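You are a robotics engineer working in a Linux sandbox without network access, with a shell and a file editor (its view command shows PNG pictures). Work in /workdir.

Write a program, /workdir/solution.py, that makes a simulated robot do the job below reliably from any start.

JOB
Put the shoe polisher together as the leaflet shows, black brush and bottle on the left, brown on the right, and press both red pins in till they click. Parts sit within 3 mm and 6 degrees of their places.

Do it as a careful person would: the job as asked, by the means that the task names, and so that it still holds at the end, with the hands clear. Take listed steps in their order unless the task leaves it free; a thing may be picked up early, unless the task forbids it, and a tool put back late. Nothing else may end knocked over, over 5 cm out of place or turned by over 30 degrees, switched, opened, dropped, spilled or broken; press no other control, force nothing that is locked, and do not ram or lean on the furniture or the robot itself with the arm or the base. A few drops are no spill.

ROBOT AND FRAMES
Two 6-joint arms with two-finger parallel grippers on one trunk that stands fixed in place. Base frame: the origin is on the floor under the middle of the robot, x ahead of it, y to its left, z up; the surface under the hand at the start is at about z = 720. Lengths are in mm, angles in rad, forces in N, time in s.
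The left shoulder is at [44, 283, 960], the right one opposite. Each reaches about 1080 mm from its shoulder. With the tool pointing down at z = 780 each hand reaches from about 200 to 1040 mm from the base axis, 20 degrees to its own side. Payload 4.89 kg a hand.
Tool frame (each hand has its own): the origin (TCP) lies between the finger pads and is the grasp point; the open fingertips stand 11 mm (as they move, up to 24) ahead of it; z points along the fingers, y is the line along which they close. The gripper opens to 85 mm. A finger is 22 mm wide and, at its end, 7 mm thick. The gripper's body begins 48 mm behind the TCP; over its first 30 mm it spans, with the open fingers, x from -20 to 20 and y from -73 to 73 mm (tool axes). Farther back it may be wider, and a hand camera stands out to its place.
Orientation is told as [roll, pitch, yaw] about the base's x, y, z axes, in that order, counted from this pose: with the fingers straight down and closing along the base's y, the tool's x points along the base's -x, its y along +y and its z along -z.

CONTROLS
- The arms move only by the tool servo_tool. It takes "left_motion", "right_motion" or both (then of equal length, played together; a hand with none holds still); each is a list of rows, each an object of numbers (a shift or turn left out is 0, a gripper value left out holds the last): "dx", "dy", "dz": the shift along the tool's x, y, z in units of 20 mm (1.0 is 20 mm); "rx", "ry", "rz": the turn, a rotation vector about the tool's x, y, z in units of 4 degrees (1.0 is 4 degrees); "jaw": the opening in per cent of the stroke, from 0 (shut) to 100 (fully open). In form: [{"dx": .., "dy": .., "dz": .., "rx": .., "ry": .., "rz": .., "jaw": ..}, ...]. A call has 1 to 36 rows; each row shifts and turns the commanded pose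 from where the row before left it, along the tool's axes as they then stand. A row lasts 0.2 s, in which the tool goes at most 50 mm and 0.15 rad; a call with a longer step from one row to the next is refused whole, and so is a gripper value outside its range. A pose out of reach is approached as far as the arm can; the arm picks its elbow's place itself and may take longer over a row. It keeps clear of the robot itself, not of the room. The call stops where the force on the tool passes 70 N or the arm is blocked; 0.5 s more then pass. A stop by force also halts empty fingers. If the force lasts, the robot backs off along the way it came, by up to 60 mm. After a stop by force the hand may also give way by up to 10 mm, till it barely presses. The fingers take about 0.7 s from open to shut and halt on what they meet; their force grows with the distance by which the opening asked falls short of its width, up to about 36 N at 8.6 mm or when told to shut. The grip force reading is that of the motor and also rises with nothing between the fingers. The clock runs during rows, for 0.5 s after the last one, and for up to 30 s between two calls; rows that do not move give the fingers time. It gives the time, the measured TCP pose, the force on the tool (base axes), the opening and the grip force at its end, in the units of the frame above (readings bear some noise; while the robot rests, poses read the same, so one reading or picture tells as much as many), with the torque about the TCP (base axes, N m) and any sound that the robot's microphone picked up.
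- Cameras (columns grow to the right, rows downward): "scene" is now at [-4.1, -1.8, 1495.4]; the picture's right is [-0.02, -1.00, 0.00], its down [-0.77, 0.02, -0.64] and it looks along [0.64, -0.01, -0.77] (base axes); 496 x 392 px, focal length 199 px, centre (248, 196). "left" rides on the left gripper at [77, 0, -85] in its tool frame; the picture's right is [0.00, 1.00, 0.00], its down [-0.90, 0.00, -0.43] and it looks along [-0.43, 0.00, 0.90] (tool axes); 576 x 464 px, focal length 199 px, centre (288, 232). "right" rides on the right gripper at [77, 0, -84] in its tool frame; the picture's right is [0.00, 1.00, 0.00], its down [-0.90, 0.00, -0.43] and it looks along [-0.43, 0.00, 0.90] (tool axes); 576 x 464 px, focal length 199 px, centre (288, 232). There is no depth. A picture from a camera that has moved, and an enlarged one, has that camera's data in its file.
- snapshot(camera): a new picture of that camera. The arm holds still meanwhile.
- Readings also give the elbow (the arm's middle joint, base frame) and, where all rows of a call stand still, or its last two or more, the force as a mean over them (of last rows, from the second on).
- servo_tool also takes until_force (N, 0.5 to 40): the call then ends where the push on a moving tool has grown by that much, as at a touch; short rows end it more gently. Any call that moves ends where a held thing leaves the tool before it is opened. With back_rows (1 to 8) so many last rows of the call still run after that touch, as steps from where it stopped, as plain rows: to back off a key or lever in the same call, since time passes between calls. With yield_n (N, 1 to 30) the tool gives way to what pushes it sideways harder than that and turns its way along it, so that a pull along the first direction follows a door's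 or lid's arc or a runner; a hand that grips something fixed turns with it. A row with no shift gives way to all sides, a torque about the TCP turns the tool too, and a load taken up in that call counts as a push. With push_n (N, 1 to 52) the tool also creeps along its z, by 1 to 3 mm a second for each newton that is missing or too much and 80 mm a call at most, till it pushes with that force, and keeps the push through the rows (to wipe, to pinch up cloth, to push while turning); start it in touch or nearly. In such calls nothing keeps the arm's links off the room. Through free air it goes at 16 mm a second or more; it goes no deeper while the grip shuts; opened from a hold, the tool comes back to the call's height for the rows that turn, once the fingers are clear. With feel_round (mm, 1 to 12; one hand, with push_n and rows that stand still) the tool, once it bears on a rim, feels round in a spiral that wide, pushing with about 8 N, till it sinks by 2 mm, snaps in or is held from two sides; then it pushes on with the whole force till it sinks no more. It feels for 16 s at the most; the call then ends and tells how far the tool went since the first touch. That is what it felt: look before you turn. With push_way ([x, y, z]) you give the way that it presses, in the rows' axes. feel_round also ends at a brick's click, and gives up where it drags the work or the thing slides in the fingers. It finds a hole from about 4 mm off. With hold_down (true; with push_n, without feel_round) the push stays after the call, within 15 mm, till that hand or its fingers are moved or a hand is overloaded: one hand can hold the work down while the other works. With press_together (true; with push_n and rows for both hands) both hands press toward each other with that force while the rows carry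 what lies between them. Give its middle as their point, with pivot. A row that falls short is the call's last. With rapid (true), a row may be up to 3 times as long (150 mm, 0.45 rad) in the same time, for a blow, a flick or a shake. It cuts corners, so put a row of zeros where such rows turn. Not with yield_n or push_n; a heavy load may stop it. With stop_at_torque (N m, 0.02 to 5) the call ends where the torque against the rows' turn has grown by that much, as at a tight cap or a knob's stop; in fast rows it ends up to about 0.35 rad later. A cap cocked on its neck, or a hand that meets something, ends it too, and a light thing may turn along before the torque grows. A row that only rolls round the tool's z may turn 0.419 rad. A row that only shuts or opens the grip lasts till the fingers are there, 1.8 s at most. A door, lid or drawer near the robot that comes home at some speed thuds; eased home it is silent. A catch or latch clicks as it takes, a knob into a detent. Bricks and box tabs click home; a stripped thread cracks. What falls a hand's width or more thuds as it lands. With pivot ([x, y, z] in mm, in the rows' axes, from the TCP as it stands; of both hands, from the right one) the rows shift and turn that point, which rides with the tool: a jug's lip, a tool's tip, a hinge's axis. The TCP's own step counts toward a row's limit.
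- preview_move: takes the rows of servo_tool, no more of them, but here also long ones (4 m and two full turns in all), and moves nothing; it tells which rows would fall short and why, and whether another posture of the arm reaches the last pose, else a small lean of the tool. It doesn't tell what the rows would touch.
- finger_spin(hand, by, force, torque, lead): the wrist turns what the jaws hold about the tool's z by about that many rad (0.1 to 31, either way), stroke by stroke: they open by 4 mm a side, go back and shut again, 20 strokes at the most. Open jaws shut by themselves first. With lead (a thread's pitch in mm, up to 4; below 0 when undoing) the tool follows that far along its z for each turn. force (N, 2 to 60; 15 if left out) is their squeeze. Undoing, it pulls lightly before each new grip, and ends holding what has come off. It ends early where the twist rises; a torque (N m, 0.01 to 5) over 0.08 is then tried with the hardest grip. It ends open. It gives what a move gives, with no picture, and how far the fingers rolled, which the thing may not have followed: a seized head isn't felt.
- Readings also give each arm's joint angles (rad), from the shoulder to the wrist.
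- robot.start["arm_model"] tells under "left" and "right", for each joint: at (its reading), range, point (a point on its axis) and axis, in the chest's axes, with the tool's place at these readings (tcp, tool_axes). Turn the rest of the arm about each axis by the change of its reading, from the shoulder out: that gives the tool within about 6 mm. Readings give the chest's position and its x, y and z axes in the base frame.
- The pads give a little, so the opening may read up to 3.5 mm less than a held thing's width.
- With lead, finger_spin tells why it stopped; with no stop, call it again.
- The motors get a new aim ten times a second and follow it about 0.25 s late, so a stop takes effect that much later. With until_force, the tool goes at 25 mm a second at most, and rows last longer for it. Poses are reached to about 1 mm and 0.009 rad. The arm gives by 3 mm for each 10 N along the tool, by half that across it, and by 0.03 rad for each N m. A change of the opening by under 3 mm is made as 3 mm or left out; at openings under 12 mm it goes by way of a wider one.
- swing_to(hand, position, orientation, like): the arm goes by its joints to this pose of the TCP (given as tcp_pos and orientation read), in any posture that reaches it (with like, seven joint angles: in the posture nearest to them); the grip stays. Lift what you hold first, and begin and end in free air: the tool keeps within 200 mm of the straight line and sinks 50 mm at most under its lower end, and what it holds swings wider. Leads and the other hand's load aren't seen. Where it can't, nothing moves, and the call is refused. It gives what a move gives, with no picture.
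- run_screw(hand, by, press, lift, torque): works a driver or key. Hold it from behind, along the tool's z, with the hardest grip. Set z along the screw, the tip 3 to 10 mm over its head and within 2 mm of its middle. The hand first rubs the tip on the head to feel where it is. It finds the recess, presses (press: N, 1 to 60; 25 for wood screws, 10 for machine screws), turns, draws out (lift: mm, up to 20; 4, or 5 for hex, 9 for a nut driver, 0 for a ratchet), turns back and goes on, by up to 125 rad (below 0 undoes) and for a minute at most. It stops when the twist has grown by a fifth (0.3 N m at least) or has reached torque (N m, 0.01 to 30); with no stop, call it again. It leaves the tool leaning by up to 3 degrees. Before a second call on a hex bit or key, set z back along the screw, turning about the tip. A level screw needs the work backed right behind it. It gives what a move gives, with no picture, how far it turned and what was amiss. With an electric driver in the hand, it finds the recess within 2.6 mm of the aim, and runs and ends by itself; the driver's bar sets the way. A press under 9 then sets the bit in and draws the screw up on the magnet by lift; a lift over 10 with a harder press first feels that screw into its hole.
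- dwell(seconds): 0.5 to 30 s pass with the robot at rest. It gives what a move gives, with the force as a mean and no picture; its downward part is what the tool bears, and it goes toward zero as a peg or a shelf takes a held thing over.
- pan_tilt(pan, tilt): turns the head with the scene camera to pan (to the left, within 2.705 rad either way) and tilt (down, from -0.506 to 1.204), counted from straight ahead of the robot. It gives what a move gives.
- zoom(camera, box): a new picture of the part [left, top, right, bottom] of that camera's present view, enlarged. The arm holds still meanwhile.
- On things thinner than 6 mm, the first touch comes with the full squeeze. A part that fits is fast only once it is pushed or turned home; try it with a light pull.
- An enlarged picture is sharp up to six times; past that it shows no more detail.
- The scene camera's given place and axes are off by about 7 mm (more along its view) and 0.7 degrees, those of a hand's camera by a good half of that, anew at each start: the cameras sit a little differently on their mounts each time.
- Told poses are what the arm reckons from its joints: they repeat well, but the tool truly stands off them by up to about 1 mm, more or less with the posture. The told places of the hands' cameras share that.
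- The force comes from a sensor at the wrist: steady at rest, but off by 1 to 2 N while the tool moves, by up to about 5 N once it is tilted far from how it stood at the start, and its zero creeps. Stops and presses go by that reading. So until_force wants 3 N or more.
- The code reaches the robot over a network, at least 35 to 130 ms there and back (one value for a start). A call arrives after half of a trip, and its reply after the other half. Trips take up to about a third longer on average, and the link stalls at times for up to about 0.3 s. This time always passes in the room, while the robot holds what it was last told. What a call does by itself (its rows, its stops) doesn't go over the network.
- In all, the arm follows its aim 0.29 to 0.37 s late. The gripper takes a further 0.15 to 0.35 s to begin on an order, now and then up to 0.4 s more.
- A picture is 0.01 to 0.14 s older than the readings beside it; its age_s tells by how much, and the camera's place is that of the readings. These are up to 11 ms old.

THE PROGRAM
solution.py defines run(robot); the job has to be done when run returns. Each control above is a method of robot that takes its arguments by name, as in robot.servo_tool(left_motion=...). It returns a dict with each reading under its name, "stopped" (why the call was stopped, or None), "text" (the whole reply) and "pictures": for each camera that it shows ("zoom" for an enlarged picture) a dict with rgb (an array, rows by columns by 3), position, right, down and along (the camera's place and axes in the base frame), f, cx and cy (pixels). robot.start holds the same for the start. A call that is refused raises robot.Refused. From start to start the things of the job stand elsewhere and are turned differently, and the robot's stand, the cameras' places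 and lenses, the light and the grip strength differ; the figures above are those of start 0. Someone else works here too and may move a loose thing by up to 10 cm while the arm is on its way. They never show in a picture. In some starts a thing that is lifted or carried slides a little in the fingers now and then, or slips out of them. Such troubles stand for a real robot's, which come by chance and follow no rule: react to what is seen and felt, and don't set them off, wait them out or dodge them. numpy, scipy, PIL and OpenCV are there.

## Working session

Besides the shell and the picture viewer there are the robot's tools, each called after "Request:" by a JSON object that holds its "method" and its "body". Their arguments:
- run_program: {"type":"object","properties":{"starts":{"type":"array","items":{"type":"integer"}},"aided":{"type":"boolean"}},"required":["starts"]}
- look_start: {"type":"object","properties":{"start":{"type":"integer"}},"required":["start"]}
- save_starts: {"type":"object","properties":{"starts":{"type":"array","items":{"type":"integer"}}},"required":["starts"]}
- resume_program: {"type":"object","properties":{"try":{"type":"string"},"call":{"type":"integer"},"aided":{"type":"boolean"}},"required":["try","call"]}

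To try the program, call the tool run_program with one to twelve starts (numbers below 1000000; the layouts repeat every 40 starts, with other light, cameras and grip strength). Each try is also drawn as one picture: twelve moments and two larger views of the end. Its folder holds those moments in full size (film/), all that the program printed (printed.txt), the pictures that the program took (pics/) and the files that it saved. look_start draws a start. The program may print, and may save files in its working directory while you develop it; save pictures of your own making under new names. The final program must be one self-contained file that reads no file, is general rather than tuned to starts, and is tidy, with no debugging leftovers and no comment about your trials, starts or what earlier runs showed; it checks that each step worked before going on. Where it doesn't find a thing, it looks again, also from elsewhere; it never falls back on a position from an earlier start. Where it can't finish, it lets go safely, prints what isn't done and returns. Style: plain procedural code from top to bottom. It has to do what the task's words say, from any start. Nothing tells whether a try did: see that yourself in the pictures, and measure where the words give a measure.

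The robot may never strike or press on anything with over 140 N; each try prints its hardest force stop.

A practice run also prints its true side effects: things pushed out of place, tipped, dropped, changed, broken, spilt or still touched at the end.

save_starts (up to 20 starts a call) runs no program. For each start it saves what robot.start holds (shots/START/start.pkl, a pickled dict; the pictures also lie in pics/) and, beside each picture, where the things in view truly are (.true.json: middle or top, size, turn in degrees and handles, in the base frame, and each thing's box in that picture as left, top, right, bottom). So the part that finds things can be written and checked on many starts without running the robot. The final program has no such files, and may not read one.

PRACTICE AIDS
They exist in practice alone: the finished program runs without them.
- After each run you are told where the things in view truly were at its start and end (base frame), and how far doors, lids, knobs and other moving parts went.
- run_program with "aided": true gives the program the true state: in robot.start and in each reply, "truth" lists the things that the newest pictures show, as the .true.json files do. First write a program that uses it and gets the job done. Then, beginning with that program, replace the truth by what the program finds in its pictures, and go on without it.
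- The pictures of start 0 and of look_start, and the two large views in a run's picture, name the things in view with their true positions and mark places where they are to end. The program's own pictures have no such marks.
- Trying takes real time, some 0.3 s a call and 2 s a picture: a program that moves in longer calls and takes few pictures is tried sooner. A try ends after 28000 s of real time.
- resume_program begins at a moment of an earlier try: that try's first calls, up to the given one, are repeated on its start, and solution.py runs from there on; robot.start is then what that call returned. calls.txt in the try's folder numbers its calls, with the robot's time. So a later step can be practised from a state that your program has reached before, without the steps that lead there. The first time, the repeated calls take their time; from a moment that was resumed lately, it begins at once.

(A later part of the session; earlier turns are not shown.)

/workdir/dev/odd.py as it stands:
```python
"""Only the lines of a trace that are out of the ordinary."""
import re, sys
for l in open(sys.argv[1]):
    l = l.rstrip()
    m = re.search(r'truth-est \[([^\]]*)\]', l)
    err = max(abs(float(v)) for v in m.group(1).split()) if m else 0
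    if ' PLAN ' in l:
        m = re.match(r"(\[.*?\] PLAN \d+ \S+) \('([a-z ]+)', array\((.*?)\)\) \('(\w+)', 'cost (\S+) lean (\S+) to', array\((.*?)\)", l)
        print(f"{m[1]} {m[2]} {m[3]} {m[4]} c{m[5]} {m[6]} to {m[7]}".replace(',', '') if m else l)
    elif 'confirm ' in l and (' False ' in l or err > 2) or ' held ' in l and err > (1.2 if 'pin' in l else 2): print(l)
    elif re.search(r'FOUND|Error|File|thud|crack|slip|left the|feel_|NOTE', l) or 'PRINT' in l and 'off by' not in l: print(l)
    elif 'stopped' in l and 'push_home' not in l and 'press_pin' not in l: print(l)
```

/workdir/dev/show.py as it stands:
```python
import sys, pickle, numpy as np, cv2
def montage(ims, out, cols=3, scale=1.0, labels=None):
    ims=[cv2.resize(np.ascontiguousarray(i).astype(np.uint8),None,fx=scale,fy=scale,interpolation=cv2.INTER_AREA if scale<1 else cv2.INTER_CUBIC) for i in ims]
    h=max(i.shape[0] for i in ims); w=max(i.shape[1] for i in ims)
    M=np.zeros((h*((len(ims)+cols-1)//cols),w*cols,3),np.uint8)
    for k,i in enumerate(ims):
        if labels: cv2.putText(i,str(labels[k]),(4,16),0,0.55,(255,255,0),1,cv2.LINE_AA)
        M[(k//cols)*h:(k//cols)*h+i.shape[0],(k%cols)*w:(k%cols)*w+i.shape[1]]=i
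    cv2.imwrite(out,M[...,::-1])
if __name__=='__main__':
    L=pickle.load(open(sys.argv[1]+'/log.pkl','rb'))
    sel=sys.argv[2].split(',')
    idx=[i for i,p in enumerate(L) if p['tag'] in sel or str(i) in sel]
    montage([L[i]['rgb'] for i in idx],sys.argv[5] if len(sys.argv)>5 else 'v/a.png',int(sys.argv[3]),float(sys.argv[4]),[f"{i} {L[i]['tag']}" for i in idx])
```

```bash
cd /workdir && cat dev/wrap.py | head -120; cat dev/tr.sh; ls runs | tail -10; for s in 8 12; do echo "=== $s"; dev/tr.sh 018_start$s odd 170 | tail -50; done
```

```text
# ======================= development wrapper (never part of the final program)
import pickle, sys, traceback, time as _time
LOG, TRACE = [], []
np.set_printoptions(suppress=True, precision=1, linewidth=200)
NAME = {'metal flange': 'flange', 'black brush wheel': 'black brush', 'brown brush wheel': 'brown brush', 'yellow spacer': 'spacer',
        'felt buff': 'buff', 'black cream bottle': 'black bottle', 'brown cream bottle': 'brown bottle',
        'green splash guard': 'guard', 'red locking pin': 'pin'}
DEV = {'truth': None, 'calls': 0}


def note(*a):
    TRACE.append(f"[{DEV['calls']:4d} {state['reply']['time_s']:6.1f}] " + ' '.join(str(x) for x in a))


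def snapshot_state():
    return {'base': {k: v.copy() for k, v in state['base'].items()}, 'mount': {k: v.copy() for k, v in state['mount'].items()},
            'seat': state.get('seat'), 'calls': DEV['calls'], 'M': DEV.get('M'),
            'lens': {k: {n: v[n] for n in ('camera', 'told', 'f', 'centre', 'limit')} for k, v in state['lens'].items()}, 'aim': dict(state.get('aim', {})), 'cradles': list(state['cradles']),
            'reply': {k: v for k, v in state['reply'].items() if k not in ('pictures', 'truth')},
            'misses': state['misses'], 'things': [{k: (list(v) if k == 'tried' else v) for k, v in t.items() if k != 'form'} for t in state['things']]}


class Spy:
    def __init__(self, robot):
        self._r = robot; self.start = robot.start; self.Refused = robot.Refused

    def __getattr__(self, name):
        f = getattr(self._r, name)
        def call(**kw):
            DEV['calls'] += 1
            r = f(**kw)
            if r.get('truth') and r.get('pictures'): DEV['truth'] = r['truth']
            if name == 'zoom': DEV['pic'] = next(iter(r['pictures'].values()))
            return r
        return call


def truth_near(thing, pose=None):
    pose = thing['pose'] if pose is None else pose
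    T = [t for t in DEV['truth'] or [] if NAME.get(t['name']) == thing['name']]
    if not T: return ''
    p = pose[:3, 3] if thing['name'] != 'pin' else apply(pose, -10 * Z)
    M = state['base']['left'][:3, 3].copy(); M[2] = 729
    if 'M' not in DEV:
        F = np.array([t['centre'] for t in DEV.get('first', []) if 'spacer' in t['name']])
        DEV['M'] = vec(F[:, 0].mean() + 15, F[:, 1].mean(), 729) if len(F) == 2 else M
    M = DEV['M']
    t = min(T, key=lambda t: np.linalg.norm(vec(*t['centre']) - M - p))
    return f"(truth-est {vec(*t['centre']) - M - p} tilt {t.get('tilt')})"


def wrap(name):
    def deco(g):
        f = globals()[name]
        globals()[name] = lambda *a, **k: g(f, *a, **k)
    return deco


def caller():
    return '<'.join([fr.name for fr in traceback.extract_stack() if fr.name not in ('_', '<lambda>', 'caller', 'run', 'call', '<module>', '<listcomp>', '<genexpr>', 'move', 'play')][::-1][:3])


@wrap('look')
def _(f, camera, *a, **k):
    view = f(camera, *a, **k)
    pic = dict(DEV['pic']); pic['rgb'] = cv2.imencode('.png', np.asarray(pic['rgb'], np.uint8))[1]
    with open('pics.bin', 'ab') as file: pic['at'] = file.tell(); pic['n'] = file.write(pic.pop('rgb').tobytes())
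    LOG.append({**pic, 'tag': caller(), 'hand': camera, 'truth': DEV['truth'], 'state': snapshot_state(), 'screens': view['screens'], 'scale': view['f'] / pic['f']})
    view['index'] = len(LOG) - 1
    if camera == 'scene' and len([t for t in DEV['truth'] or [] if 'spacer' in t['name']]) == 2: DEV.setdefault('first', DEV['truth'])
    note('look', len(LOG) - 1, camera, LOG[-1]['tag'])
    return view


@wrap('play')
def _(f, hand, poses, opening=None, **options):
    out = f(hand, poses, opening, **options); r = state['reply']
    extra = [l for l in r['text'].split('\n') if not l.startswith(('left', 'right', 'chest', 'head', 'time_s', 'The last', 'truth')) and l.strip()]
    note(' ', hand[0], caller(), len(poses), 'rows', '' if opening is None else f'jaw{opening:.0f}', ' '.join(f'{k[:5]}={v}' for k, v in options.items() if k != 'push_way'), 'p', tool(hand)[:3, 3], 'miss', poses and tool(hand)[:3, 3] - poses[-1][:3, 3],
         'F', r[hand + '_contact_force'], 'gap', gap(hand), ' | '.join(extra).replace('the force on the tool changed by as much as was asked; the commanded pose now lies on the row', 'F').replace("'s line, as far as the tool got", '')[:400])
    return out


@wrap('confirm')
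def _(f, thing, views, *a, **k):
    was = thing['pose']; out = f(thing, views, *a, **k)
    mark = 0 if not views else settle(thing['form'], thing['pose'], views, known(thing), (1, 1, 1, 1, 1, 1))[1]
    note('confirm', thing['name'], [v.get('index') for v in views], out, f'mark {mark:.2f}', thing['pose'][:3, 3], 'moved', thing['pose'][:3, 3] - was[:3, 3], 'axis', (thing['pose'][:3, 2] * 100).round(), truth_near(thing))
    return out


@wrap('measure_held')
def _(f, thing, job, *a, **k):
    was = job['held']; out = f(thing, job, *a, **k)
    note('held', thing['name'], 'W' * bool(a and a[0]), 'change', job['held'][:3, 3] - was[:3, 3], np.degrees(log(job['held'][:3, :3] @ was[:3, :3].T)), truth_near(thing, tool(job['hand']) @ job['held']))
    return out


@wrap('keep_watch')
def _(f):
    PLANS.append(snapshot_state()); was = [(t, t['mark']) for t in state['things']]; f(); DEV['t'] = _time.process_time()
    note('watch', len(PLANS) - 1, ' '.join(f"{t['name'][:2]}{t['mark'] * 100:.0f}" for t in state['things'] if t['mark']))


@wrap('look_again')
def _(f, thing):
    note('NOTE look again', thing['name'], thing['pose'][:3, 3], f"{thing['mark']:.2f}", caller()); f(thing)


for _name in ('forget', 'push_ring', 'lay_down', 'search', 'secure', 'press_pin'):
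    @wrap(_name)
    def _(f, *a, _name=_name):
        if _name in ('search', 'lay_down'): note('NOTE', _name, a[0] if _name == 'search' else '')
        out = f(*a)
        if _name in ('forget', 'push_ring') or _name in ('secure', 'press_pin') and not out: note('NOTE', _name, out, [x['name'] for x in a if isinstance(x, dict) and 'form' in x], caller())
        return out


#!/bin/bash
# tr.sh RUN [width] | tr.sh RUN all FROM TO [width] | tr.sh RUN odd [width]
f=$(ls -d /workdir/runs/$1*/ | head -1)trace.txt
short() { sed 's/  */ /g; s/array//g; s/\[ /[/g; s/truth-est/T-E/; s/<transfer//; s/<fit_part//; s/stopped in row/row/; s/ (left hand)//; s/ (right hand)//; s/: F.s line.*//; s/-0\. /0 /g; s/ 0\. / 0 /g'; }
if [ "$2" = all ]; then awk -v a=$3 -v b=$4 '{n=substr($0,2,4)+0; if(n>=a&&n<=b) print}' $f | short | cut -c1-${5:-230}
elif [ "$2" = odd ]; then python3 /workdir/dev/odd.py $f | short | cut -c1-${3:-170}
else grep -E 'PLAN|PRINT|confirm |held |FOUND|stopped|Error|File|sound|slip|left the' $f | short | cut -c1-${2:-190}; fi
016_start8
017_start0
018_start0
018_start1
018_start12
018_start3
018_start4
018_start6
018_start7
018_start8
=== 8
[154 275.0] PLAN 4 0.1s brown brush [94.4 -334.8 44.2] right c0.7 3/0 to [0. -97. 66.]
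[164 290.0] held brown brush change [-2.7 -0.2 9.5] [0.9 -2.9 -0.1] (T-E [-3.2 -0.2 9.7] tilt 90)
[166 293.5] held brown brush change [-0.5 -0.1 -0.1] [0.3 -0.7 0.5] (T-E [-3. -0.3 10.2] tilt 91)
[169 314.0] r bring_home<carry_out 2 rows push_=10.0 feel_=4 p [-0.3 -194.2 121.1] miss [0.6 0.5 0.6] F [1.3, -9.0, 1.8] gap 29.9 the right tool went since the first touc
[175 324.4] held brown brush W change [-2.9 -2.8 -7. ] [2.7 -8.8 2.6] (T-E [-6.2 1.5 2.6] tilt 90)
[177 326.2] held brown brush W change [3.2 1.5 6.9] [-0.6 3.4 -1.9] (T-E [-3.6 -0.4 9.5] tilt 93)
[179 327.8] held brown brush W change [-0.1 -0.6 0 ] [0.4 -0.2 -0.3] (T-E [-4.3 0.1 9.2] tilt 92)
[182 348.3] r bring_home<carry_out 2 rows push_=10.0 feel_=5 p [-5.1 -195.3 117. ] miss [3.9 0.4 -2.7] F [2.0, -7.8, 1.0] gap 29.9 the right tool went since the first tou
[186 352.1] held brown brush W change [-0.1 0.1 0 ] [-0.1 -0.2 -0.2] (T-E [-4.8 0.1 9.4] tilt 92)
[189 372.6] r bring_home<carry_out 2 rows push_=10.0 feel_=6 p [-7.8 -195. 126.4] miss [1.4 0 6.8] F [-3.0, -7.2, -0.5] gap 29.9 the right tool went since the first touch
[193 376.8] held brown brush W change [1.2 -0.1 0.2] [-0.1 1.6 0.5] (T-E [-3.9 -0.4 7.4] tilt 92)
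[196 401.5] r bring_home<carry_out 2 rows push_=10.0 feel_=7 p [-6.6 -123.1 112.3] miss [1.4 71.8 -7.6] F [-1.0, -0.7, -0.4] gap 29.9 the right tool went since the first 
[215 435.7] NOTE push_ring True ['brown brush'] secure<carry_out<assemble
[219 439.8] PLAN 5 15.9s guard [-101.9 377. 6.7] left c1.4 25/25 to [-140. 30. 7.7]
[229 472.9] held guard change [-2.2 -0.9 2.2] [1.3 -0.8 0.7] (T-E [2. -1.6 2.5] tilt 65)
[231 477.4] held guard change [0 -0.6 0.4] [0.3 0.3 0.5] (T-E [1. 0.4 3.3] tilt 66)
[243 495.3] PLAN 6 4.8s spacer [-13.9 391.1 12.2] left c1.1 1/0 to [0. 120. 66.]
[267 543.1] PLAN 7 5.0s spacer [-14.9 -390.6 11.9] right c1.1 2/0 to [0. -120. 66.]
[291 590.3] PLAN 8 0.2s buff [95.2 402.2 41.7] left c0.5 0/0 to [0. 139. 66.]
[314 631.0] l push_ring<secure<carry_out 7 rows until=10 p [0. 167.1 85.2] miss [0. 5.2 0.3] F [-0.3, 1.1, 0.7] gap 15.6 row 7
[315 632.7] NOTE push_ring True ['buff'] secure<carry_out<assemble
[319 637.8] PLAN 9 0.1s buff [95.1 -402.4 41.7] right c0.5 0/0 to [0. -139. 66.]
[343 675.0] PLAN 10 6.3s flange [-15.1 340.1 18.2] left c1.1 8/7 to [0. 154. 66.]
[367 723.2] PLAN 11 6.3s flange [-15.1 -340.6 18.3] right c1.1 5/7 to [0. -154. 66.]
[391 771.7] PLAN 12 1.0s pin [-143.7 285.5 6.8] left c2.6 39/55 to [0. 166.5 89.8]
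[425 835.3] PLAN 13 1.5s pin [-110.5 -437.4 6.8] right c2.4 44/45 to [0. -166.5 89.8]
[435 851.2] held pin change [-0.4 -0.2 -0.2] [0.4 -1.4 0.2] (T-E [-2.5 -0.9 -0.5] tilt 90)
[461 905.0] PLAN 14 0.2s black bottle [-180.2 133. 38. ] left c-0.1 0/0 to [0. 29. 115.1]
[486 943.8] PLAN 15 0.0s brown bottle [-141. -290. 37.5] right c-0.1 0/0 to [0. -29. 115.1]
[511 980.1] PLAN 16 0.1s guard [-139.6 31.3 6.8] left c1.5 45/20 to [38. 116. 74.]
[521 996.9] held guard change [-4. 1.6 -2.7] [-1.9 -4.4 -0.6] (T-E [-1.9 -1.2 -5.7] tilt 65)
[541 1034.5] PLAN 17 1.8s guard [121. -252.8 7.9] right c0.8 6/5 to [-140. -240. 7.7]
[545 1042.9] confirm guard [209, 210] False mark 0.41 [121. -252.8 7.9] moved [0. 0 0.] axis [-93. 20. 29.] (T-E [5.5 1.3 -5.9] tilt 69)
[545 1042.9] NOTE forget None ['guard'] approach<carry_out
[549 1049.6] NOTE search 0
[559 1071.2] FOUND 3.5s missing {}
[562 1071.2] PLAN 19 1.7s guard [126.4 -251.1 2.1] right c0.7 1/5 to [-140. -240. 7.7]
[586 1113.9] PLAN 20 0.1s guard [-139.9 -239.9 6.7] right c1.5 45/20 to [38. -116. 74.]
[596 1130.4] held guard change [-3.1 -1.7 -2.2] [1. -4. 0.5] (T-E [-1.5 -0.6 -2.9] tilt 65)
[616 1167.5] confirm guard [241, 242] True mark 0.71 [32.5 -113.9 72.5] moved [-5.4 1.7 -2.2] axis [2. 0 100.] (T-E [3. -0.6 1.5] tilt 3)
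[616 1167.5] NOTE secure False ['guard'] carry_out<assemble<_run_code
[620 1171.7] NOTE no plan 21 guard
[620 1171.7] NOTE look again guard [32.5 -113.9 72.5] 0.81 assemble<_run_code<_run_module_as_main
[624 1182.5] confirm guard [246, 247] True mark 0.77 [33.3 -115. 73.6] moved [0.8 -1.1 1.1] axis [1. 1. 100.] (T-E [2.2 0.5 0.4] tilt 3)
[628 1189.0] NOTE no plan 22 guard
[628 1189.0] NOTE look again guard [33.3 -115. 73.6] 0.83 assemble<_run_code<_run_module_as_main
[636 1201.8] NOTE no plan 23 guard
[636 1201.8] NOTE look again guard [35.3 -114.6 74.7] 0.83 assemble<_run_code<_run_module_as_main
[644 1214.6] PRINT Not done: the guard on the right is not fitted.
[644 1214.6] NOTE memory 531 MB cpu 156
=== 12
[49 75.3] FOUND 36.3s missing {'post': 1, 'stand': 1}
[52 75.3] PLAN 0 1.4s flange [-15.1 289.9 18.5] left c0.5 0/0 to [0. 78. 66.]
[76 147.5] PLAN 1 0.6s flange [-15.2 -290.4 18.4] right c0.5 0/0 to [0. -78. 66.]
[100 186.2] PLAN 2 0.2s black brush [94.8 334.8 43.3] left c0.7 2/0 to [0. 97. 66.]
[110 201.0] held black brush change [-2.8 -0.2 3.3] [-0.8 -3.1 -0.3] (T-E [-2.8 0 3.5] tilt 90)
[112 204.4] held black brush change [0. 0.2 0 ] [-0.8 0.1 -0.1] (T-E [-2.7 -0.2 3.5] tilt 90)
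[115 220.0] l bring_home<carry_out 2 rows push_=10.0 feel_=4 p [2.3 115.3 110. ] miss [3.1 -80.1 -3.9] F [1.2, -0.1, -0.5] gap 30.0 the left tool went since the first tou
[122 233.2] confirm black brush [54, 55] True mark 0.49 [1.5 96.1 61. ] moved [-1.5 -0.9 -0.9] axis [1. -100. 4.] (T-E [-1.5 0.9 5. ] tilt 90)
[126 239.7] PLAN 3 0.1s brown brush [94.4 -334.7 44.5] right c0.7 2/0 to [0. -97. 66.]
[136 254.2] held brown brush change [-2.2 -0.6 7.6] [1.1 -2.4 -0.2] (T-E [-1.7 -0.5 8.4] tilt 91)
[138 257.6] held brown brush change [0.1 0.4 -0.2] [-0.2 0.2 0.2] (T-E [-1.9 -0.4 7.6] tilt 92)
[141 278.0] r bring_home<carry_out 2 rows push_=10.0 feel_=4 p [0.4 -193.3 119.5] miss [1.1 0.4 1.2] F [-2.8, -8.3, 0.6] gap 30.0 the right tool went since the first touc
[145 281.8] held brown brush W change [0.5 -0.6 0.1] [0.6 0.7 0.5] (T-E [-2. -0.6 6.7] tilt 89)
[148 306.3] r bring_home<carry_out 2 rows push_=10.0 feel_=5 p [1. -113.6 111.4] miss [1.2 80.4 -6.9] F [-0.2, 0.6, 0.2] gap 30.0 the right tool went since the first touc
[159 324.3] PLAN 4 5.4s spacer [-15. 390.6 12.3] left c1.1 2/0 to [0. 120. 66.]
[183 370.3] PLAN 5 4.9s spacer [-15.3 -390. 12.2] right c1.1 1/0 to [0. -120. 66.]
[207 416.7] PLAN 6 0.2s buff [94.8 401.8 42.3] left c0.5 0/0 to [0. 139. 66.]
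[231 453.6] PLAN 7 0.0s buff [94.8 -402.3 42. ] right c0.5 0/0 to [0. -139. 66.]
[255 490.2] PLAN 8 7.1s flange [-15.1 340.3 18. ] left c1.1 6/7 to [0. 154. 66.]
[279 539.1] PLAN 9 7.6s flange [-15. -340.3 18.3] right c1.1 6/7 to [0. -154. 66.]
[303 586.8] PLAN 10 1.1s pin [-47.1 414.7 6.7] left c2.7 38/55 to [0. 166.5 89.8]
[337 658.8] PLAN 11 3.4s brown bottle [-127.1 -243.2 37.8] right c-0.1 0/0 to [-155. -60. 37.]
[361 696.7] PLAN 12 1.6s pin [-57.4 -263.3 7. ] right c2.4 45/45 to [0. -166.5 89.8]
[395 766.3] PLAN 13 0.0s black bottle [-63.8 245.1 37.6] left c-0.1 0/0 to [0. 29. 115.1]
[420 803.1] PLAN 14 0.0s brown bottle [-154.6 -59.8 37.9] right c-0.1 0/0 to [0. -29. 115.1]
[445 839.0] PLAN 15 2.2s guard [183.3 -212.9 5.4] right c0.6 6/5 to [-140. -240. 7.7]
[455 856.6] held guard change [0.2 0.8 -5. ] [0.1 -4.2 0.6] (T-E [-0.4 -0.4 -4.7] tilt 68)
[457 861.8] held guard change [0.4 -0.1 -0.4] [0.3 -0.6 0 ] (T-E [-0.7 -1.1 -5.6] tilt 61)
[470 884.0] PLAN 16 0.1s guard [-140.7 -240.8 6.7] right c1.5 44/20 to [38. 116. 74.]
[504 944.1] NOTE no plan 17 guard
[504 944.1] NOTE look again guard [233.3 79.9 -0.1] 0.69 assemble<_run_code<_run_module_as_main
[508 953.4] confirm guard [197, 198] True mark 0.56 [232.6 77.3 9.1] moved [-0.7 -2.5 9.1] axis [92. -7. 39.] (T-E [-1.6 1.7 13.9] tilt 48)
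[512 961.0] NOTE no plan 18 guard
[512 961.0] NOTE look again guard [232.6 77.3 9.1] 0.63 assemble<_run_code<_run_module_as_main
[516 972.7] confirm guard [202, 203] True mark 0.62 [230.3 79.6 13.1] moved [-2.3 2.2 4.1] axis [91. 0 41.] (T-E [0.7 -0.6 9.9] tilt 48)
[520 980.1] NOTE no plan 19 guard
[520 980.1] NOTE look again guard [230.3 79.6 13.1] 0.80 assemble<_run_code<_run_module_as_main
[528 1000.6] PLAN 20 2.3s guard [231.2 79.7 23.6] left c1.2 23/5 to [-140. 240. 7.7]
[552 1042.5] PRINT Not done: the guard on the right is not fitted.
[552 1042.5] NOTE memory 554 MB cpu 132
```

```bash
cd /workdir && for s in 1 3 4; do echo "=== $s"; dev/tr.sh 018_start$s odd 150 | grep -v "PLAN.*\(spacer\|buff\|flange\)" | tail -42; done
```

```text
=== 1
[234 474.7] PLAN 6 1.8s guard [-159.1 290.5 2.5] left c0.6 0/5 to [-140. 30. 7.7]
[254 518.8] NOTE search 0
[264 535.4] FOUND 0.8s missing {}
[267 535.4] NOTE no plan 7 brown brush
[267 535.4] NOTE look again buff [94.9 -410.4 43.2] 0.73 assemble<_run_code<_run_module_as_main
[271 544.9] NOTE look again spacer [-15.2 -389.7 12. ] 0.80 assemble<_run_code<_run_module_as_main
[275 550.7] NOTE look again flange [-15.2 -340. 18.1] 0.65 assemble<_run_code<_run_module_as_main
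[279 555.9] NOTE look again brown brush [91.7 -361.7 44.3] 0.60 assemble<_run_code<_run_module_as_main
[283 561.4] confirm brown brush [125, 126] False mark 0.31 [91.7 -361.7 44.3] moved [0. 0 0.] axis [89. 45. 3.] (T-E [2.3 -0.3 -2.3] tilt 136)
[285 566.2] confirm brown brush [125, 126, 127] False mark 0.35 [91.7 -361.7 44.3] moved [0. 0 0.] axis [89. 45. 3.] (T-E [2.3 -0.3 -2.3] tilt 136)
[285 566.2] NOTE forget None ['brown brush'] look_again<assemble<_run_code
[289 572.8] NOTE search 0
[299 590.3] FOUND 10.8s missing {'brown brush': 1}
[302 590.3] NOTE search 1
[327 646.1] FOUND 10.5s missing {'brown brush': 1}
[330 646.1] PLAN 10 2.2s guard [157.9 -139. 6.8] right c1.4 26/25 to [-140. -150. 7.7]
[340 675.0] held guard change [-3.5 -2.6 4.6] [1.7 -1.2 0.9] (T-E [-1.7 -2.7 5.6] tilt 65)
[342 679.9] held guard change [0.5 -0.2 0.9] [0.2 0.6 0.1] (T-E [-1.9 -1.6 6.2] tilt 66)
[350 691.9] NOTE search 0
[360 712.5] FOUND 2.2s missing {}
[363 712.5] NOTE no plan 11 brown brush
[363 712.5] NOTE look again buff [94.6 -410.4 43.1] 0.74 assemble<_run_code<_run_module_as_main
[367 723.5] NOTE look again spacer [-15.3 -389.5 12.6] 0.80 assemble<_run_code<_run_module_as_main
[371 729.2] NOTE look again flange [-15. -339.2 18.3] 0.64 assemble<_run_code<_run_module_as_main
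[375 735.1] NOTE look again brown brush [90.5 -361.1 45.2] 0.62 assemble<_run_code<_run_module_as_main
[379 740.6] confirm brown brush [177, 178] False mark 0.34 [90.5 -361.1 45.2] moved [0. 0 0.] axis [89. 45. 2.] (T-E [3.5 -0.9 -3.2] tilt 136)
[381 744.5] confirm brown brush [177, 178, 179] False mark 0.34 [90.5 -361.1 45.2] moved [0. 0 0.] axis [89. 45. 2.] (T-E [3.5 -0.9 -3.2] tilt 136)
[381 744.5] NOTE forget None ['brown brush'] look_again<assemble<_run_code
[385 751.9] PRINT Not done: the brown brush on the right is not fitted.
[385 751.9] PRINT Not done: the spacer on the left is not fitted.
[385 751.9] PRINT Not done: the spacer on the right is not fitted.
[385 751.9] PRINT Not done: the buff on the left is not fitted.
[385 751.9] PRINT Not done: the buff on the right is not fitted.
[385 751.9] PRINT Not done: the flange on the left is not fitted.
[385 751.9] PRINT Not done: the flange on the right is not fitted.
[385 751.9] PRINT Not done: the pin on the left is not fitted.
[385 751.9] PRINT Not done: the pin on the right is not fitted.
[385 751.9] PRINT Not done: the black bottle on the left is not fitted.
[385 751.9] PRINT Not done: the brown bottle on the right is not fitted.
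[385 751.9] PRINT Not done: the guard on the left is not fitted.
[385 751.9] PRINT Not done: the guard on the right is not fitted.
[385 751.9] NOTE memory 536 MB cpu 121
=== 3
[49 74.3] FOUND 38.7s missing {'black bottle': 1, 'stand': 1}
[52 74.3] NOTE search 0
[77 148.4] FOUND 4.5s missing {'black bottle': 1}
[80 148.4] NOTE search 1
[105 197.1] FOUND 5.1s missing {}
[156 283.7] PLAN 4 0.2s black brush [94.7 335. 44. ] left c0.7 2/0 to [0. 97. 66.]
[180 325.6] PLAN 5 2.9s guard [39.9 -235.1 7.3] right c1.2 24/25 to [-140. -180. 7.7]
[204 367.4] PLAN 6 0.1s brown brush [94.4 -334.6 44.8] right c0.7 3/0 to [0. -97. 66.]
[214 382.5] held brown brush change [-4.3 -0.5 4.2] [0.2 -4.9 -0.1] (T-E [-4.5 -1. 4.9] tilt 91)
[216 385.9] held brown brush change [-0.1 -0.6 0.1] [0.3 -0.1 0.3] (T-E [-4.3 -0.1 5.5] tilt 91)
[219 400.8] r bring_home<carry_out 2 rows push_=10.0 feel_=4 p [1.3 -113. 110.4] miss [1.6 80. -5.1] F [0.2, -0.3, -0.9] gap 30.0 the right tool went 
[374 674.3] PLAN 13 76.3s pin [-80.1 -432.2 7. ] right c0.8 2/0 to [-170. -420. 7.]
[398 743.1] PLAN 14 69.9s pin [-169.2 -421.3 6.8] left c3.4 49/45 to [0. 166.5 89.8]
[408 791.3] held pin change [0 -0.1 -0.2] [-0.1 0.1 0 ] (T-E [-0.2 -1.4 1. ] tilt 90)
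[432 842.3] NOTE no plan 15 pin
[432 842.3] NOTE look again pin [-204.8 274.7 -1.2] 0.70 assemble<_run_code<_run_module_as_main
[436 879.2] NOTE look again black bottle [-144.1 186.2 37.7] 0.78 assemble<_run_code<_run_module_as_main
[444 889.5] NOTE no plan 16 pin
[444 889.5] NOTE look again pin [-204.6 274.4 -0.6] 0.69 assemble<_run_code<_run_module_as_main
[448 926.4] NOTE look again black bottle [-143.8 186.2 37.9] 0.79 assemble<_run_code<_run_module_as_main
[456 938.8] NOTE no plan 17 pin
[456 938.8] NOTE look again pin [-204.6 274.4 -0.9] 0.70 assemble<_run_code<_run_module_as_main
[460 975.8] NOTE look again black bottle [-143.8 186.3 37.5] 0.82 assemble<_run_code<_run_module_as_main
[468 986.1] NOTE no plan 18 pin
[468 986.1] NOTE look again pin [-204.5 274.3 -0.8] 0.71 assemble<_run_code<_run_module_as_main
[472 1023.1] NOTE look again black bottle [-143.9 186.2 38.1] 0.80 assemble<_run_code<_run_module_as_main
[480 1035.4] PRINT Not done: the pin on the right is not fitted.
[480 1035.4] PRINT Not done: the black bottle on the left is not fitted.
[480 1035.4] PRINT Not done: the brown bottle on the right is not fitted.
[480 1035.4] PRINT Not done: the guard on the left is not fitted.
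[480 1035.4] PRINT Not done: the guard on the right is not fitted.
[480 1035.4] NOTE memory 552 MB cpu 519
=== 4
[182 333.9] held brown brush change [-7.1 -0.9 0 ] [1.4 -19.2 1.8] (T-E [-6.9 2. 0 ] tilt 90)
[184 337.5] held brown brush change [5.7 0 1.3] [0.1 7.1 1.1] (T-E [-2. 1.3 2.2] tilt 91)
[186 339.2] held brown brush change [-1.4 0.6 8.6] [0.1 -2. -1.7] (T-E [-3.4 0.5 10.5] tilt 91)
[188 340.7] held brown brush change [-0.2 0.5 0 ] [0.2 -0.4 -0.5] (T-E [-3.5 0.2 10.8] tilt 91)
[191 361.2] r bring_home<carry_out 2 rows push_=10.0 feel_=4 p [-2.5 -195.7 120.2] miss [1. 0.5 -0.2] F [-2.9, -8.2, -0.8] gap 30.0 the right tool wen
[197 370.7] held brown brush W change [0.8 -1.3 -8.5] [1.1 0.1 2. ] (T-E [-2.7 1.3 2.1] tilt 91)
[362 674.9] PLAN 12 1.1s pin [-180.1 319.5 7. ] left c2.4 46/45 to [0. 166.5 89.8]
[372 692.0] held pin change [0.9 0.5 0.2] [0.6 11.2 -0.9] (T-E [1.1 0.1 -2.4] tilt 90)
[383 715.1] l bring_home<carry_out 2 rows push_=6 feel_=2.5 p [0.4 189.1 92.4] miss [0.1 0.9 -11.6] F [-0.1, -0.2, 0.4] gap 13.7 the left tool went si
[401 753.0] PLAN 13 1.4s pin [-56.8 -390.9 6.4] right c2.6 48/45 to [0. -166.5 89.8]
[411 770.9] held pin change [-0.6 0.4 -0.5] [0.4 -0.4 -0.6] (T-E [-1.2 0.2 2.1] tilt 90)
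[439 824.6] PLAN 14 0.1s black bottle [-152.2 207.2 37.8] left c-0.1 0/0 to [0. 29. 115.1]
[449 839.4] held black bottle change [-5.8 -0.5 -2.1] [1. -31.5 0.5] (T-E [-3.4 4.4 -3.5] tilt 0)
[451 843.5] held black bottle change [-4.5 0.7 6.1] [0.3 -3.3 -0.2] (T-E [-5.6 4.7 7.9] tilt 32)
[453 845.2] held black bottle change [0.2 0.1 0.1] [0.2 0.1 0.1] (T-E [-4.7 4.7 8.6] tilt 35)
[463 856.9] held black bottle change [-0.3 -0.2 0 ] [0.6 0.8 0.4] (T-E [-5.5 4.8 8.8] tilt 37)
[469 865.4] confirm black bottle [180, 181] False mark 0.23 [1.5 28.2 125.2] moved [0. 0 0.] axis [2. 0 100.] (T-E [9.5 -27.2 -13.2] tilt 90)
[471 869.8] confirm black bottle [180, 181, 182] False mark 0.18 [1.5 28.2 125.2] moved [0. 0 0.] axis [2. 0 100.] (T-E [9.5 -27.2 -13.2] tilt 90)
[471 869.8] NOTE forget None ['black bottle'] secure<carry_out<assemble
[471 869.8] NOTE secure False ['black bottle'] carry_out<assemble<_run_code
[475 874.8] NOTE search 0
[485 893.0] FOUND 4.2s missing {'black bottle': 1}
[488 893.0] NOTE search 1
[513 941.7] FOUND 4.4s missing {'black bottle': 1}
[516 941.7] PLAN 17 1.6s guard [-140.7 89.7 7.3] left c0.6 5/5 to [-140. 240. 7.7]
[536 979.5] NOTE search 0
[547 1000.7] FOUND 4.0s missing {'black bottle': 1}
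[550 1000.7] NOTE search -1
[575 1049.3] FOUND 4.6s missing {'black bottle': 1}
[578 1049.3] NOTE search 0
[588 1076.4] FOUND 4.6s missing {'black bottle': 1}
[591 1076.4] NOTE search 1
[616 1125.9] FOUND 4.6s missing {'black bottle': 1}
[619 1125.9] NOTE search 2
[644 1175.6] FOUND 5.2s missing {'black bottle': 1}
[647 1175.6] NOTE search -1
[672 1225.9] FOUND 5.1s missing {'black bottle': 1}
[675 1225.9] PRINT Not done: the black bottle on the left is not fitted.
[675 1225.9] PRINT Not done: the brown bottle on the right is not fitted.
[675 1225.9] PRINT Not done: the guard on the left is not fitted.
[675 1225.9] PRINT Not done: the guard on the right is not fitted.
[675 1225.9] NOTE memory 540 MB cpu 177
```

```bash
cd /workdir && for s in 0 ; do echo "=== $s"; dev/tr.sh 018_start$s odd 170 | grep -v "PLAN.*\(spacer\|buff\)" | tail -75; done; echo; dev/tr.sh 018_start1 odd 170 | head -24
```

```text
=== 0
[49 76.5] FOUND 33.4s missing {'stand': 2}
[52 76.5] PLAN 0 1.3s flange [-15.1 290.4 18.4] left c0.5 0/0 to [0. 78. 66.]
[76 148.2] PLAN 1 0.6s flange [-14.8 -290.6 18.1] right c0.5 1/0 to [0. -78. 66.]
[100 188.9] PLAN 2 0.2s black brush [95. 334.6 43.9] left c1.1 30/0 to [0. 97. 66.]
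[131 242.9] NOTE push_ring True ['black brush'] secure<carry_out<assemble
[135 247.7] PLAN 3 0.1s brown brush [94.5 -334.9 44.3] right c0.7 2/0 to [0. -97. 66.]
[255 454.0] PLAN 8 6.6s flange [-15. 340.5 18.4] left c1.1 8/7 to [0. 154. 66.]
[266 483.0] l travel<line_up<bring_home 12 rows p [-5.2 254.9 137.9] miss [-5. 50.5 52.8] F [0.7, 0.4, -0.5] gap 0.0 heard: thud | row 7: the held thing left the tool; th
[268 485.6] PRINT The flange slipped out of the fingers.
[268 485.6] NOTE forget None ['flange'] transfer<carry_out<assemble
[272 489.5] NOTE search 0
[282 507.1] FOUND 3.3s missing {'stand': 2}
[285 507.1] PLAN 10 3.5s flange [-11. 320.5 8.4] left c2.5 50/25 to [0. 154. 66.]
[309 559.9] PLAN 11 6.1s flange [-15. -340.6 18.6] right c1.0 5/7 to [0. -154. 66.]
[329 602.8] confirm flange [132, 133] False mark 0.09 [0. -155. 66.3] moved [0. 0 0.] axis [0 100. -0.] (T-E [0 0 -0.3] tilt 90)
[335 613.0] PLAN 12 1.2s pin [-97.3 459.7 -0.3] left c2.9 58/45 to [0. 166.5 89.8]
[345 629.5] held pin change [-6.7 0.1 6.8] [-0.3 3.8 0.3] (T-E [1.2 2.2 8.7] tilt 103)
[377 688.2] PLAN 13 1.8s pin [-100.2 -378.6 6.5] right c2.5 46/45 to [0. -166.5 89.8]
[387 706.7] held pin change [0.1 1.3 0.5] [-0.7 3. 0.1] (T-E [-0.4 0.1 -1.3] tilt 89)
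[394 726.7] r bring_home<carry_out 2 rows push_=6 feel_=2.5 p [-13. -186.6 95.1] miss [-0.6 -0.6 -13.9] F [1.1, 1.7, 2.5] gap 13.7 the right tool went since the first tou
[412 762.9] PLAN 14 0.2s black bottle [-141.1 270.4 37.7] left c-0.1 0/0 to [0. 29. 115.1]
[416 769.4] confirm black bottle [164, 165] True mark 0.80 [-141.1 270.1 39.2] moved [0. -0.3 1.5] axis [0 0 100.] (T-E [0.1 -1.1 -2.2] tilt 0)
[423 780.2] l travel<line_up<bring_home 17 rows p [-93.8 188.2 196.8] miss [-93.7 160.3 35.6] F [1.1, -0.2, -0.1] gap 0.0 heard: thud | row 8: the held thing left the too
[425 782.9] PRINT The black bottle slipped out of the fingers.
[425 782.9] NOTE forget None ['black bottle'] transfer<carry_out<assemble
[429 787.0] NOTE search 0
[439 805.7] FOUND 4.3s missing {'black bottle': 1, 'stand': 2}
[442 805.7] NOTE search 1
[467 856.0] FOUND 4.4s missing {'black bottle': 1, 'stand': 2}
[470 856.0] PLAN 17 1.8s guard [102.2 -243.4 7.7] right c0.9 17/15 to [-140. -180. 7.7]
[482 882.4] held guard change [-0.4 0.2 -0.8] [-0.1 -0.6 -0.5] (T-E [-0.7 -0.9 -2.5] tilt 64)
[490 895.1] NOTE search 0
[501 916.8] FOUND 3.1s missing {'stand': 2}
[504 916.8] PLAN 18 2.0s guard [-139.2 -180.4 6.8] right c0.8 16/15 to [-140. -60. 7.7]
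[514 937.3] held guard change [0.3 -0.9 -1.8] [-0.1 -1.9 -0.6] (T-E [-0.9 -0.5 -2.3] tilt 65)
[516 940.1] held guard change [0.2 -0.9 -0.5] [1. -0.4 0.4] (T-E [-1.4 -0.8 -2.7] tilt 64)
[528 957.8] NOTE look again black bottle [-154.5 -201.9 17.7] 0.00 keep_watch<assemble<_run_code
[532 966.1] confirm black bottle [219, 220] False mark 0.01 [-154.5 -201.9 17.7] moved [0. 0 0.] axis [100. -8. 6.] (T-E [25.5 448.9 19.3] tilt 0)
[535 975.9] confirm black bottle [219, 220, 221] False mark 0.04 [-154.5 -201.9 17.7] moved [0. 0 0.] axis [100. -8. 6.] (T-E [25.5 448.9 19.3] tilt 0)
[535 975.9] NOTE forget None ['black bottle'] look_again<keep_watch<assemble
[535 975.9] NOTE search 0
[545 992.5] FOUND 3.9s missing {'black bottle': 1, 'stand': 2}
[548 992.5] NOTE search 1
[573 1042.0] FOUND 4.8s missing {'black bottle': 1, 'stand': 2}
[576 1042.0] NOTE search 2
[601 1092.7] FOUND 4.7s missing {'black bottle': 1, 'stand': 2}
[604 1092.7] NOTE search -1
[629 1143.0] FOUND 4.9s missing {'black bottle': 1, 'stand': 2}
[632 1143.0] NOTE search 0
[643 1173.0] FOUND 4.3s missing {'black bottle': 1, 'stand': 2}
[646 1173.0] NOTE search 1
[671 1223.1] FOUND 5.0s missing {'black bottle': 1, 'stand': 2}
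[674 1223.1] NOTE search 2
[699 1273.8] FOUND 5.0s missing {'black bottle': 1, 'stand': 2}
[702 1273.8] NOTE search -1
[727 1324.7] FOUND 4.7s missing {'black bottle': 1, 'stand': 2}
[730 1324.7] PRINT Not done: the black bottle on the left is not fitted.
[730 1324.7] PRINT Not done: the brown bottle on the right is not fitted.
[730 1324.7] PRINT Not done: the guard on the left is not fitted.
[730 1324.7] PRINT Not done: the guard on the right is not fitted.
[730 1324.7] NOTE memory 545 MB cpu 180

[49 74.9] FOUND 36.2s missing {'post': 1}
[52 74.9] PLAN 0 1.3s flange [-15.2 289.4 19. ] left c0.5 2/0 to [0. 78. 66.]
[76 145.0] PLAN 1 0.5s flange [-15.1 -290.1 18. ] right c0.5 0/0 to [0. -78. 66.]
[100 184.2] PLAN 2 0.1s black brush [94.7 335. 43.7] left c0.7 1/0 to [0. 97. 66.]
[124 225.4] PLAN 3 0.1s brown brush [94.4 -334.3 44.3] right c0.7 3/0 to [0. -97. 66.]
[134 240.7] held brown brush change [-2.4 0.4 9.9] [0.7 -3.5 0.5] (T-E [-2.6 0.1 10.1] tilt 90)
[136 244.1] held brown brush change [-2.3 -1.4 9. ] [0.9 -1.9 0 ] (T-E [-3.7 1. 19.8] tilt 90)
[138 245.5] held brown brush change [-0.4 0.3 0.1] [0 -0.5 0.1] (T-E [-3.7 0.9 20. ] tilt 91)
[141 265.9] r bring_home<carry_out 2 rows push_=10.0 feel_=4 p [2.7 -195.1 129.4] miss [1. 0.7 -0.4] F [1.2, -7.4, 2.0] gap 30.0 the right tool went since the first touch
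[147 275.4] held brown brush W change [-0.1 -0.6 1.1] [1.2 0 0.3] (T-E [-3.8 1.2 20.7] tilt 90)
[150 295.9] r bring_home<carry_out 2 rows push_=10.0 feel_=5 p [3.8 -195.6 136.1] miss [2.1 0.4 5.2] F [-1.5, -8.0, 1.8] gap 30.0 the right tool went since the first touc
[156 301.1] held brown brush W change [0.4 -1. 0.2] [0.7 0.3 0.3] (T-E [-2.9 0.8 20.8] tilt 91)
[159 321.8] r bring_home<carry_out 2 rows push_=10.0 feel_=6 p [7.9 -195.7 132.2] miss [5.8 0.3 0.9] F [0.5, -6.3, 1.4] gap 30.5 the right tool went since the first touch
[165 326.9] held brown brush W change [-0.3 -0.2 0.2] [0. -0.3 0 ] (T-E [-3.1 0.9 20.9] tilt 92)
[168 347.6] r bring_home<carry_out 2 rows push_=10.0 feel_=7 p [7.8 -195.1 130.8] miss [5.9 0.9 -0.6] F [2.4, -7.4, 0.7] gap 30.5 the right tool went since the first touc
[170 350.2] NOTE lay_down
[176 367.1] NOTE look again brown brush [95.5 -335.3 43. ] 0.00 transfer<carry_out<assemble
[180 372.0] confirm brown brush [70, 71] False mark 0.32 [95.5 -335.3 43. ] moved [0. 0 0.] axis [0 100. 0.] (T-E [-1.5 -26.7 -1. ] tilt 136)
[182 375.9] confirm brown brush [70, 71, 72] False mark 0.35 [95.5 -335.3 43. ] moved [0. 0 0.] axis [0 100. 0.] (T-E [-1.5 -26.7 -1. ] tilt 136)
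[182 375.9] NOTE forget None ['brown brush'] look_again<carry_out
[186 381.5] NOTE look again buff [95.1 -402.2 41.4] 0.28 keep_watch<assemble<_run_code
[190 389.5] confirm buff [76, 77] False mark 0.23 [95.1 -402.2 41.4] moved [0. 0 0.] axis [0 -100. 0.] (T-E [-0.1 -8.8 1.6] tilt 105)
[192 395.3] NOTE search 0
[203 419.2] FOUND 10.5s missing {'brown brush': 1}
```

```bash
cd /workdir && cat dev/v.py dev/off.py; cat dev/t_held.py; grep -n "look.*measure_held\|held" runs/018_start1/trace.txt | sed -n 1,24p | cut -c1-150
```

```text
"""v.py RUN cols scale i[:after] ... -> v/a.png (prefix r for raw)"""
exec(open('/workdir/dev/off.py').read())
openrun(sys.argv[1]); ims=[]
for a in sys.argv[4:]:
    if a[0]=='r': ims.append(RUN['pics'][int(a[1:])]['rgb'])
    else: ims.append(drawn(*map(int,a.split(':'))))
montage(ims,'/workdir/v/a.png',int(sys.argv[2]),float(sys.argv[3]),sys.argv[4:])
"""Offline helpers: exec the sources and draw overlays."""
import glob, pickle, sys, time
sys.path.insert(0,'/workdir/dev')
from show import montage
for f in sorted(glob.glob('/workdir/src/*.py')): exec(compile(open(f).read(),f,'exec'))
np.set_printoptions(suppress=True,precision=2,linewidth=160)
STARTS=[1,3,4,6,7,8,12,14,15,16,18,19]
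def load(s): return pickle.load(open(f'/workdir/runs/009_start{s}/log.pkl','rb'))
def true_machine(L):
    F=np.array([t['centre'] for t in L[0]['truth'] if 'spacer' in t['name']]+[t['centre'] for p in L for t in p['truth'] if 'spacer' in t['name']])
    return vec(np.median(F[:,0])+15,(F[:,1].max()+F[:,1].min())/2,729)
def overlay(view,items,crop=None):
    im=np.ascontiguousarray(view['rgb'].astype(np.uint8)); allp=[]
    for form,pose,*rest in items:
        e=visible_edges(form,pose,view,rest[0] if rest else [])
        if not len(e): continue
        px=project(view,apply(inv(viewpoint(view))@pose,e[:,0])); allp.append(px)
    k=1
    if crop and allp:
        a=np.vstack(allp); c=(a.max(0)+a.min(0))/2; h=(a.max(0)-a.min(0)).max()*0.65+6; k=crop/2/h
        im=cv2.warpAffine(im,np.array([[k,0,crop/2-k*c[0]],[0,k,crop/2-k*c[1]]]),(crop,crop),flags=cv2.INTER_CUBIC); allp=[(p-c)*k+crop/2 for p in allp]
    elif crop: return np.zeros((crop,crop,3),np.uint8)
    for px in allp:
        for p in px: cv2.circle(im,tuple(np.round(p*8).astype(int).tolist()),9,(255,0,255),-1,cv2.LINE_AA,3)
    return im
NAME={'metal flange':'flange','black brush wheel':'black brush','brown brush wheel':'brown brush','yellow spacer':'spacer','felt buff':'buff','black cream bottle':'black bottle','brown cream bottle':'brown bottle','green splash guard':'guard','red locking pin':'pin'}
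def views_of(L,tags):
    V=[]
    for p in L:
        if p['tag'] in tags:
            v=develop(p['hand'],p)
            if p['hand']!='scene': v['screens']=[solids(gripper_shape(p['gap']),inv(state['base'][p['hand']])@frame(p['tcp'],p['R']))]
            V.append(v)
    return V
def openrun(run):
    global RUN
    f=glob.glob(f'/workdir/runs/{run}*/log.pkl')[0]; RUN=pickle.load(open(f,'rb'))
    if RUN['pics'] and 'at' in RUN['pics'][0]:
        raw=np.fromfile(f.replace('log.pkl','pics.bin'),np.uint8)
        class Lazy(dict):
            def __missing__(p,k):
                if k!='rgb': raise KeyError(k)
                return cv2.imdecode(raw[p['at']:p['at']+p['n']],cv2.IMREAD_COLOR)
        RUN['pics']=[Lazy(p) for p in RUN['pics']]
    return RUN
_develop=develop
def develop(camera,picture,scale=1.0):
    v=_develop(camera,picture,scale); v['rgb']=cv2.resize(np.asarray(picture['rgb']),None,fx=scale,fy=scale,interpolation=cv2.INTER_AREA); return v
def restore(s):
    state.update({k:(dict(v) if isinstance(v,dict) else v) for k,v in s.items() if k!='things'}); state['cradles']=list(s['cradles'])
    state['things']=[dict(t,form=SHAPES[t['name']],tried=list(t['tried'])) for t in s['things']]
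def view_at(i):
    p=RUN['pics'][i]; v=develop(p['hand'],p,p.get('scale',1.0)); v['screens']=p['screens']; v['index']=i; return v
def drawn(i,after=None,names=None):
    """Picture i with the things as known at picture `after`."""
    pics=RUN['pics']; after=i+1 if after is None else after
    restore(pics[after]['state'] if after<len(pics) else RUN['end']); v=develop(pics[i]['hand'],pics[i]); v['screens']=pics[i]['screens']
    return overlay(v,[(t['form'],t['pose'],known(t)) for t in state['things'] if not names or t['name'] in names])
def thing_near(name,p): return min((t for t in state['things'] if t['name']==name),key=lambda t:np.linalg.norm(t['pose'][:3,3]-p))
exec(open('/workdir/dev/off.py').read())
np.set_printoptions(precision=1)
for run in sys.argv[1:]:
    openrun(run); M=RUN['end']['M']
    for i,p in enumerate(RUN['pics']):
        if 'measure_held' not in p['tag'] or 'measure_held' in RUN['pics'][i-1]['tag']: continue
        restore(p['state']); hand=p['hand']; now=tool(hand)
        thing=min(state['things'],key=lambda t:np.linalg.norm(t['pose'][:3,3]-apply(now,Z*30))+99*(not is_loose(t)))
        form=thing['form']; v=view_at(i)
        def err(pose):
            c=apply(pose,-10*Z*(thing['name']=='pin'))
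            t=min((vec(*t['centre'])-M for t in p['truth'] if NAME.get(t['name'])==thing['name']),key=lambda t:np.linalg.norm(t-c))
            return (t-c)@now[:3,:3]
        pads=inv(thing['pose'])@now@frame(Z*(fingertip(gap(hand))-6))
        out=f"{run[-2:]} {i:3d} {hand[0]} {thing['name']:12s} prior {err(thing['pose'])}"
        for d in ((2,.2,2,.3,6,.3),(1.5,1.2,1.5,2,5,2),(.7,1.2,.7,2,3,2)):
            pose,mark=settle(form,thing['pose'],[v],known(thing),d,0,pads); out+=f" | {err(pose)} {mark:.2f}"
        print(out.replace('  ',' '))
85:[  62  122.0] look 34 left close_look<measure_held<bring_home
86:[  62  122.0] held flange  change [0.5 0.2 0.6] [0.1 0.9 0.1] (truth-est [ 0.1 -0.2  0.8] tilt 90)
88:[  64  123.8] look 35 left close_look<measure_held<line_up
89:[  64  123.8] held flange  change [-0.1  0.3  0. ] [ 0.  -0.1  0.2] (truth-est [ 0.3 -0.6  0.3] tilt 90)
115:[  86  160.7] look 43 right close_look<measure_held<bring_home
116:[  86  160.7] held flange  change [ 0.8 -1.2  0.8] [0.  0.3 0.6] (truth-est [-0.   0.7  0.8] tilt 90)
118:[  88  162.6] look 44 right close_look<measure_held<line_up
119:[  88  162.6] held flange  change [-0.8  0.1 -0.4] [ 0.   0.3 -0.4] (truth-est [-0.  -0.7  0.4] tilt 91)
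145:[ 110  198.9] look 52 left close_look<measure_held<bring_home
146:[ 110  198.9] held black brush  change [-0.3 -0.3  0.3] [ 0.2 -0.6  0.8] (truth-est [-0.6  0.6  0.5] tilt 90)
148:[ 112  202.3] look 53 left close_look<measure_held<line_up
149:[ 112  202.3] held black brush  change [0.4 0.2 0. ] [ 0.5  0.7 -0.4] (truth-est [-1.   0.6  1.1] tilt 90)
175:[ 134  240.7] look 61 right close_look<measure_held<bring_home
176:[ 134  240.7] held brown brush  change [-2.4  0.4  9.9] [ 0.7 -3.5  0.5] (truth-est [-2.6  0.1 10.1] tilt 90)
178:[ 136  244.1] look 62 right close_look<measure_held<line_up
179:[ 136  244.1] held brown brush  change [-2.3 -1.4  9. ] [ 0.9 -1.9  0. ] (truth-est [-3.7  1.  19.8] tilt 90)
181:[ 138  245.5] look 63 right close_look<measure_held<line_up
182:[ 138  245.5] held brown brush  change [-0.4  0.3  0.1] [-0.  -0.5  0.1] (truth-est [-3.7  0.9 20. ] tilt 91)
190:[ 146  275.4] look 64 left close_look<peek<measure_held
191:[ 147  275.4] look 65 right close_look<measure_held<line_up
192:[ 147  275.4] held brown brush W change [-0.1 -0.6  1.1] [ 1.2 -0.   0.3] (truth-est [-3.8  1.2 20.7] tilt 90)
200:[ 155  301.1] look 66 left close_look<peek<measure_held
201:[ 156  301.1] look 67 right close_look<measure_held<line_up
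202:[ 156  301.1] held brown brush W change [ 0.4 -1.   0.2] [0.7 0.3 0.3] (truth-est [-2.9  0.8 20.8] tilt 91)
```

```bash
cd /workdir && export OMP_NUM_THREADS=1 && python3 dev/v.py 018_start1 3 0.75 61:61 r52 r64 r66 r59 r60
```

```text
(no output)
```

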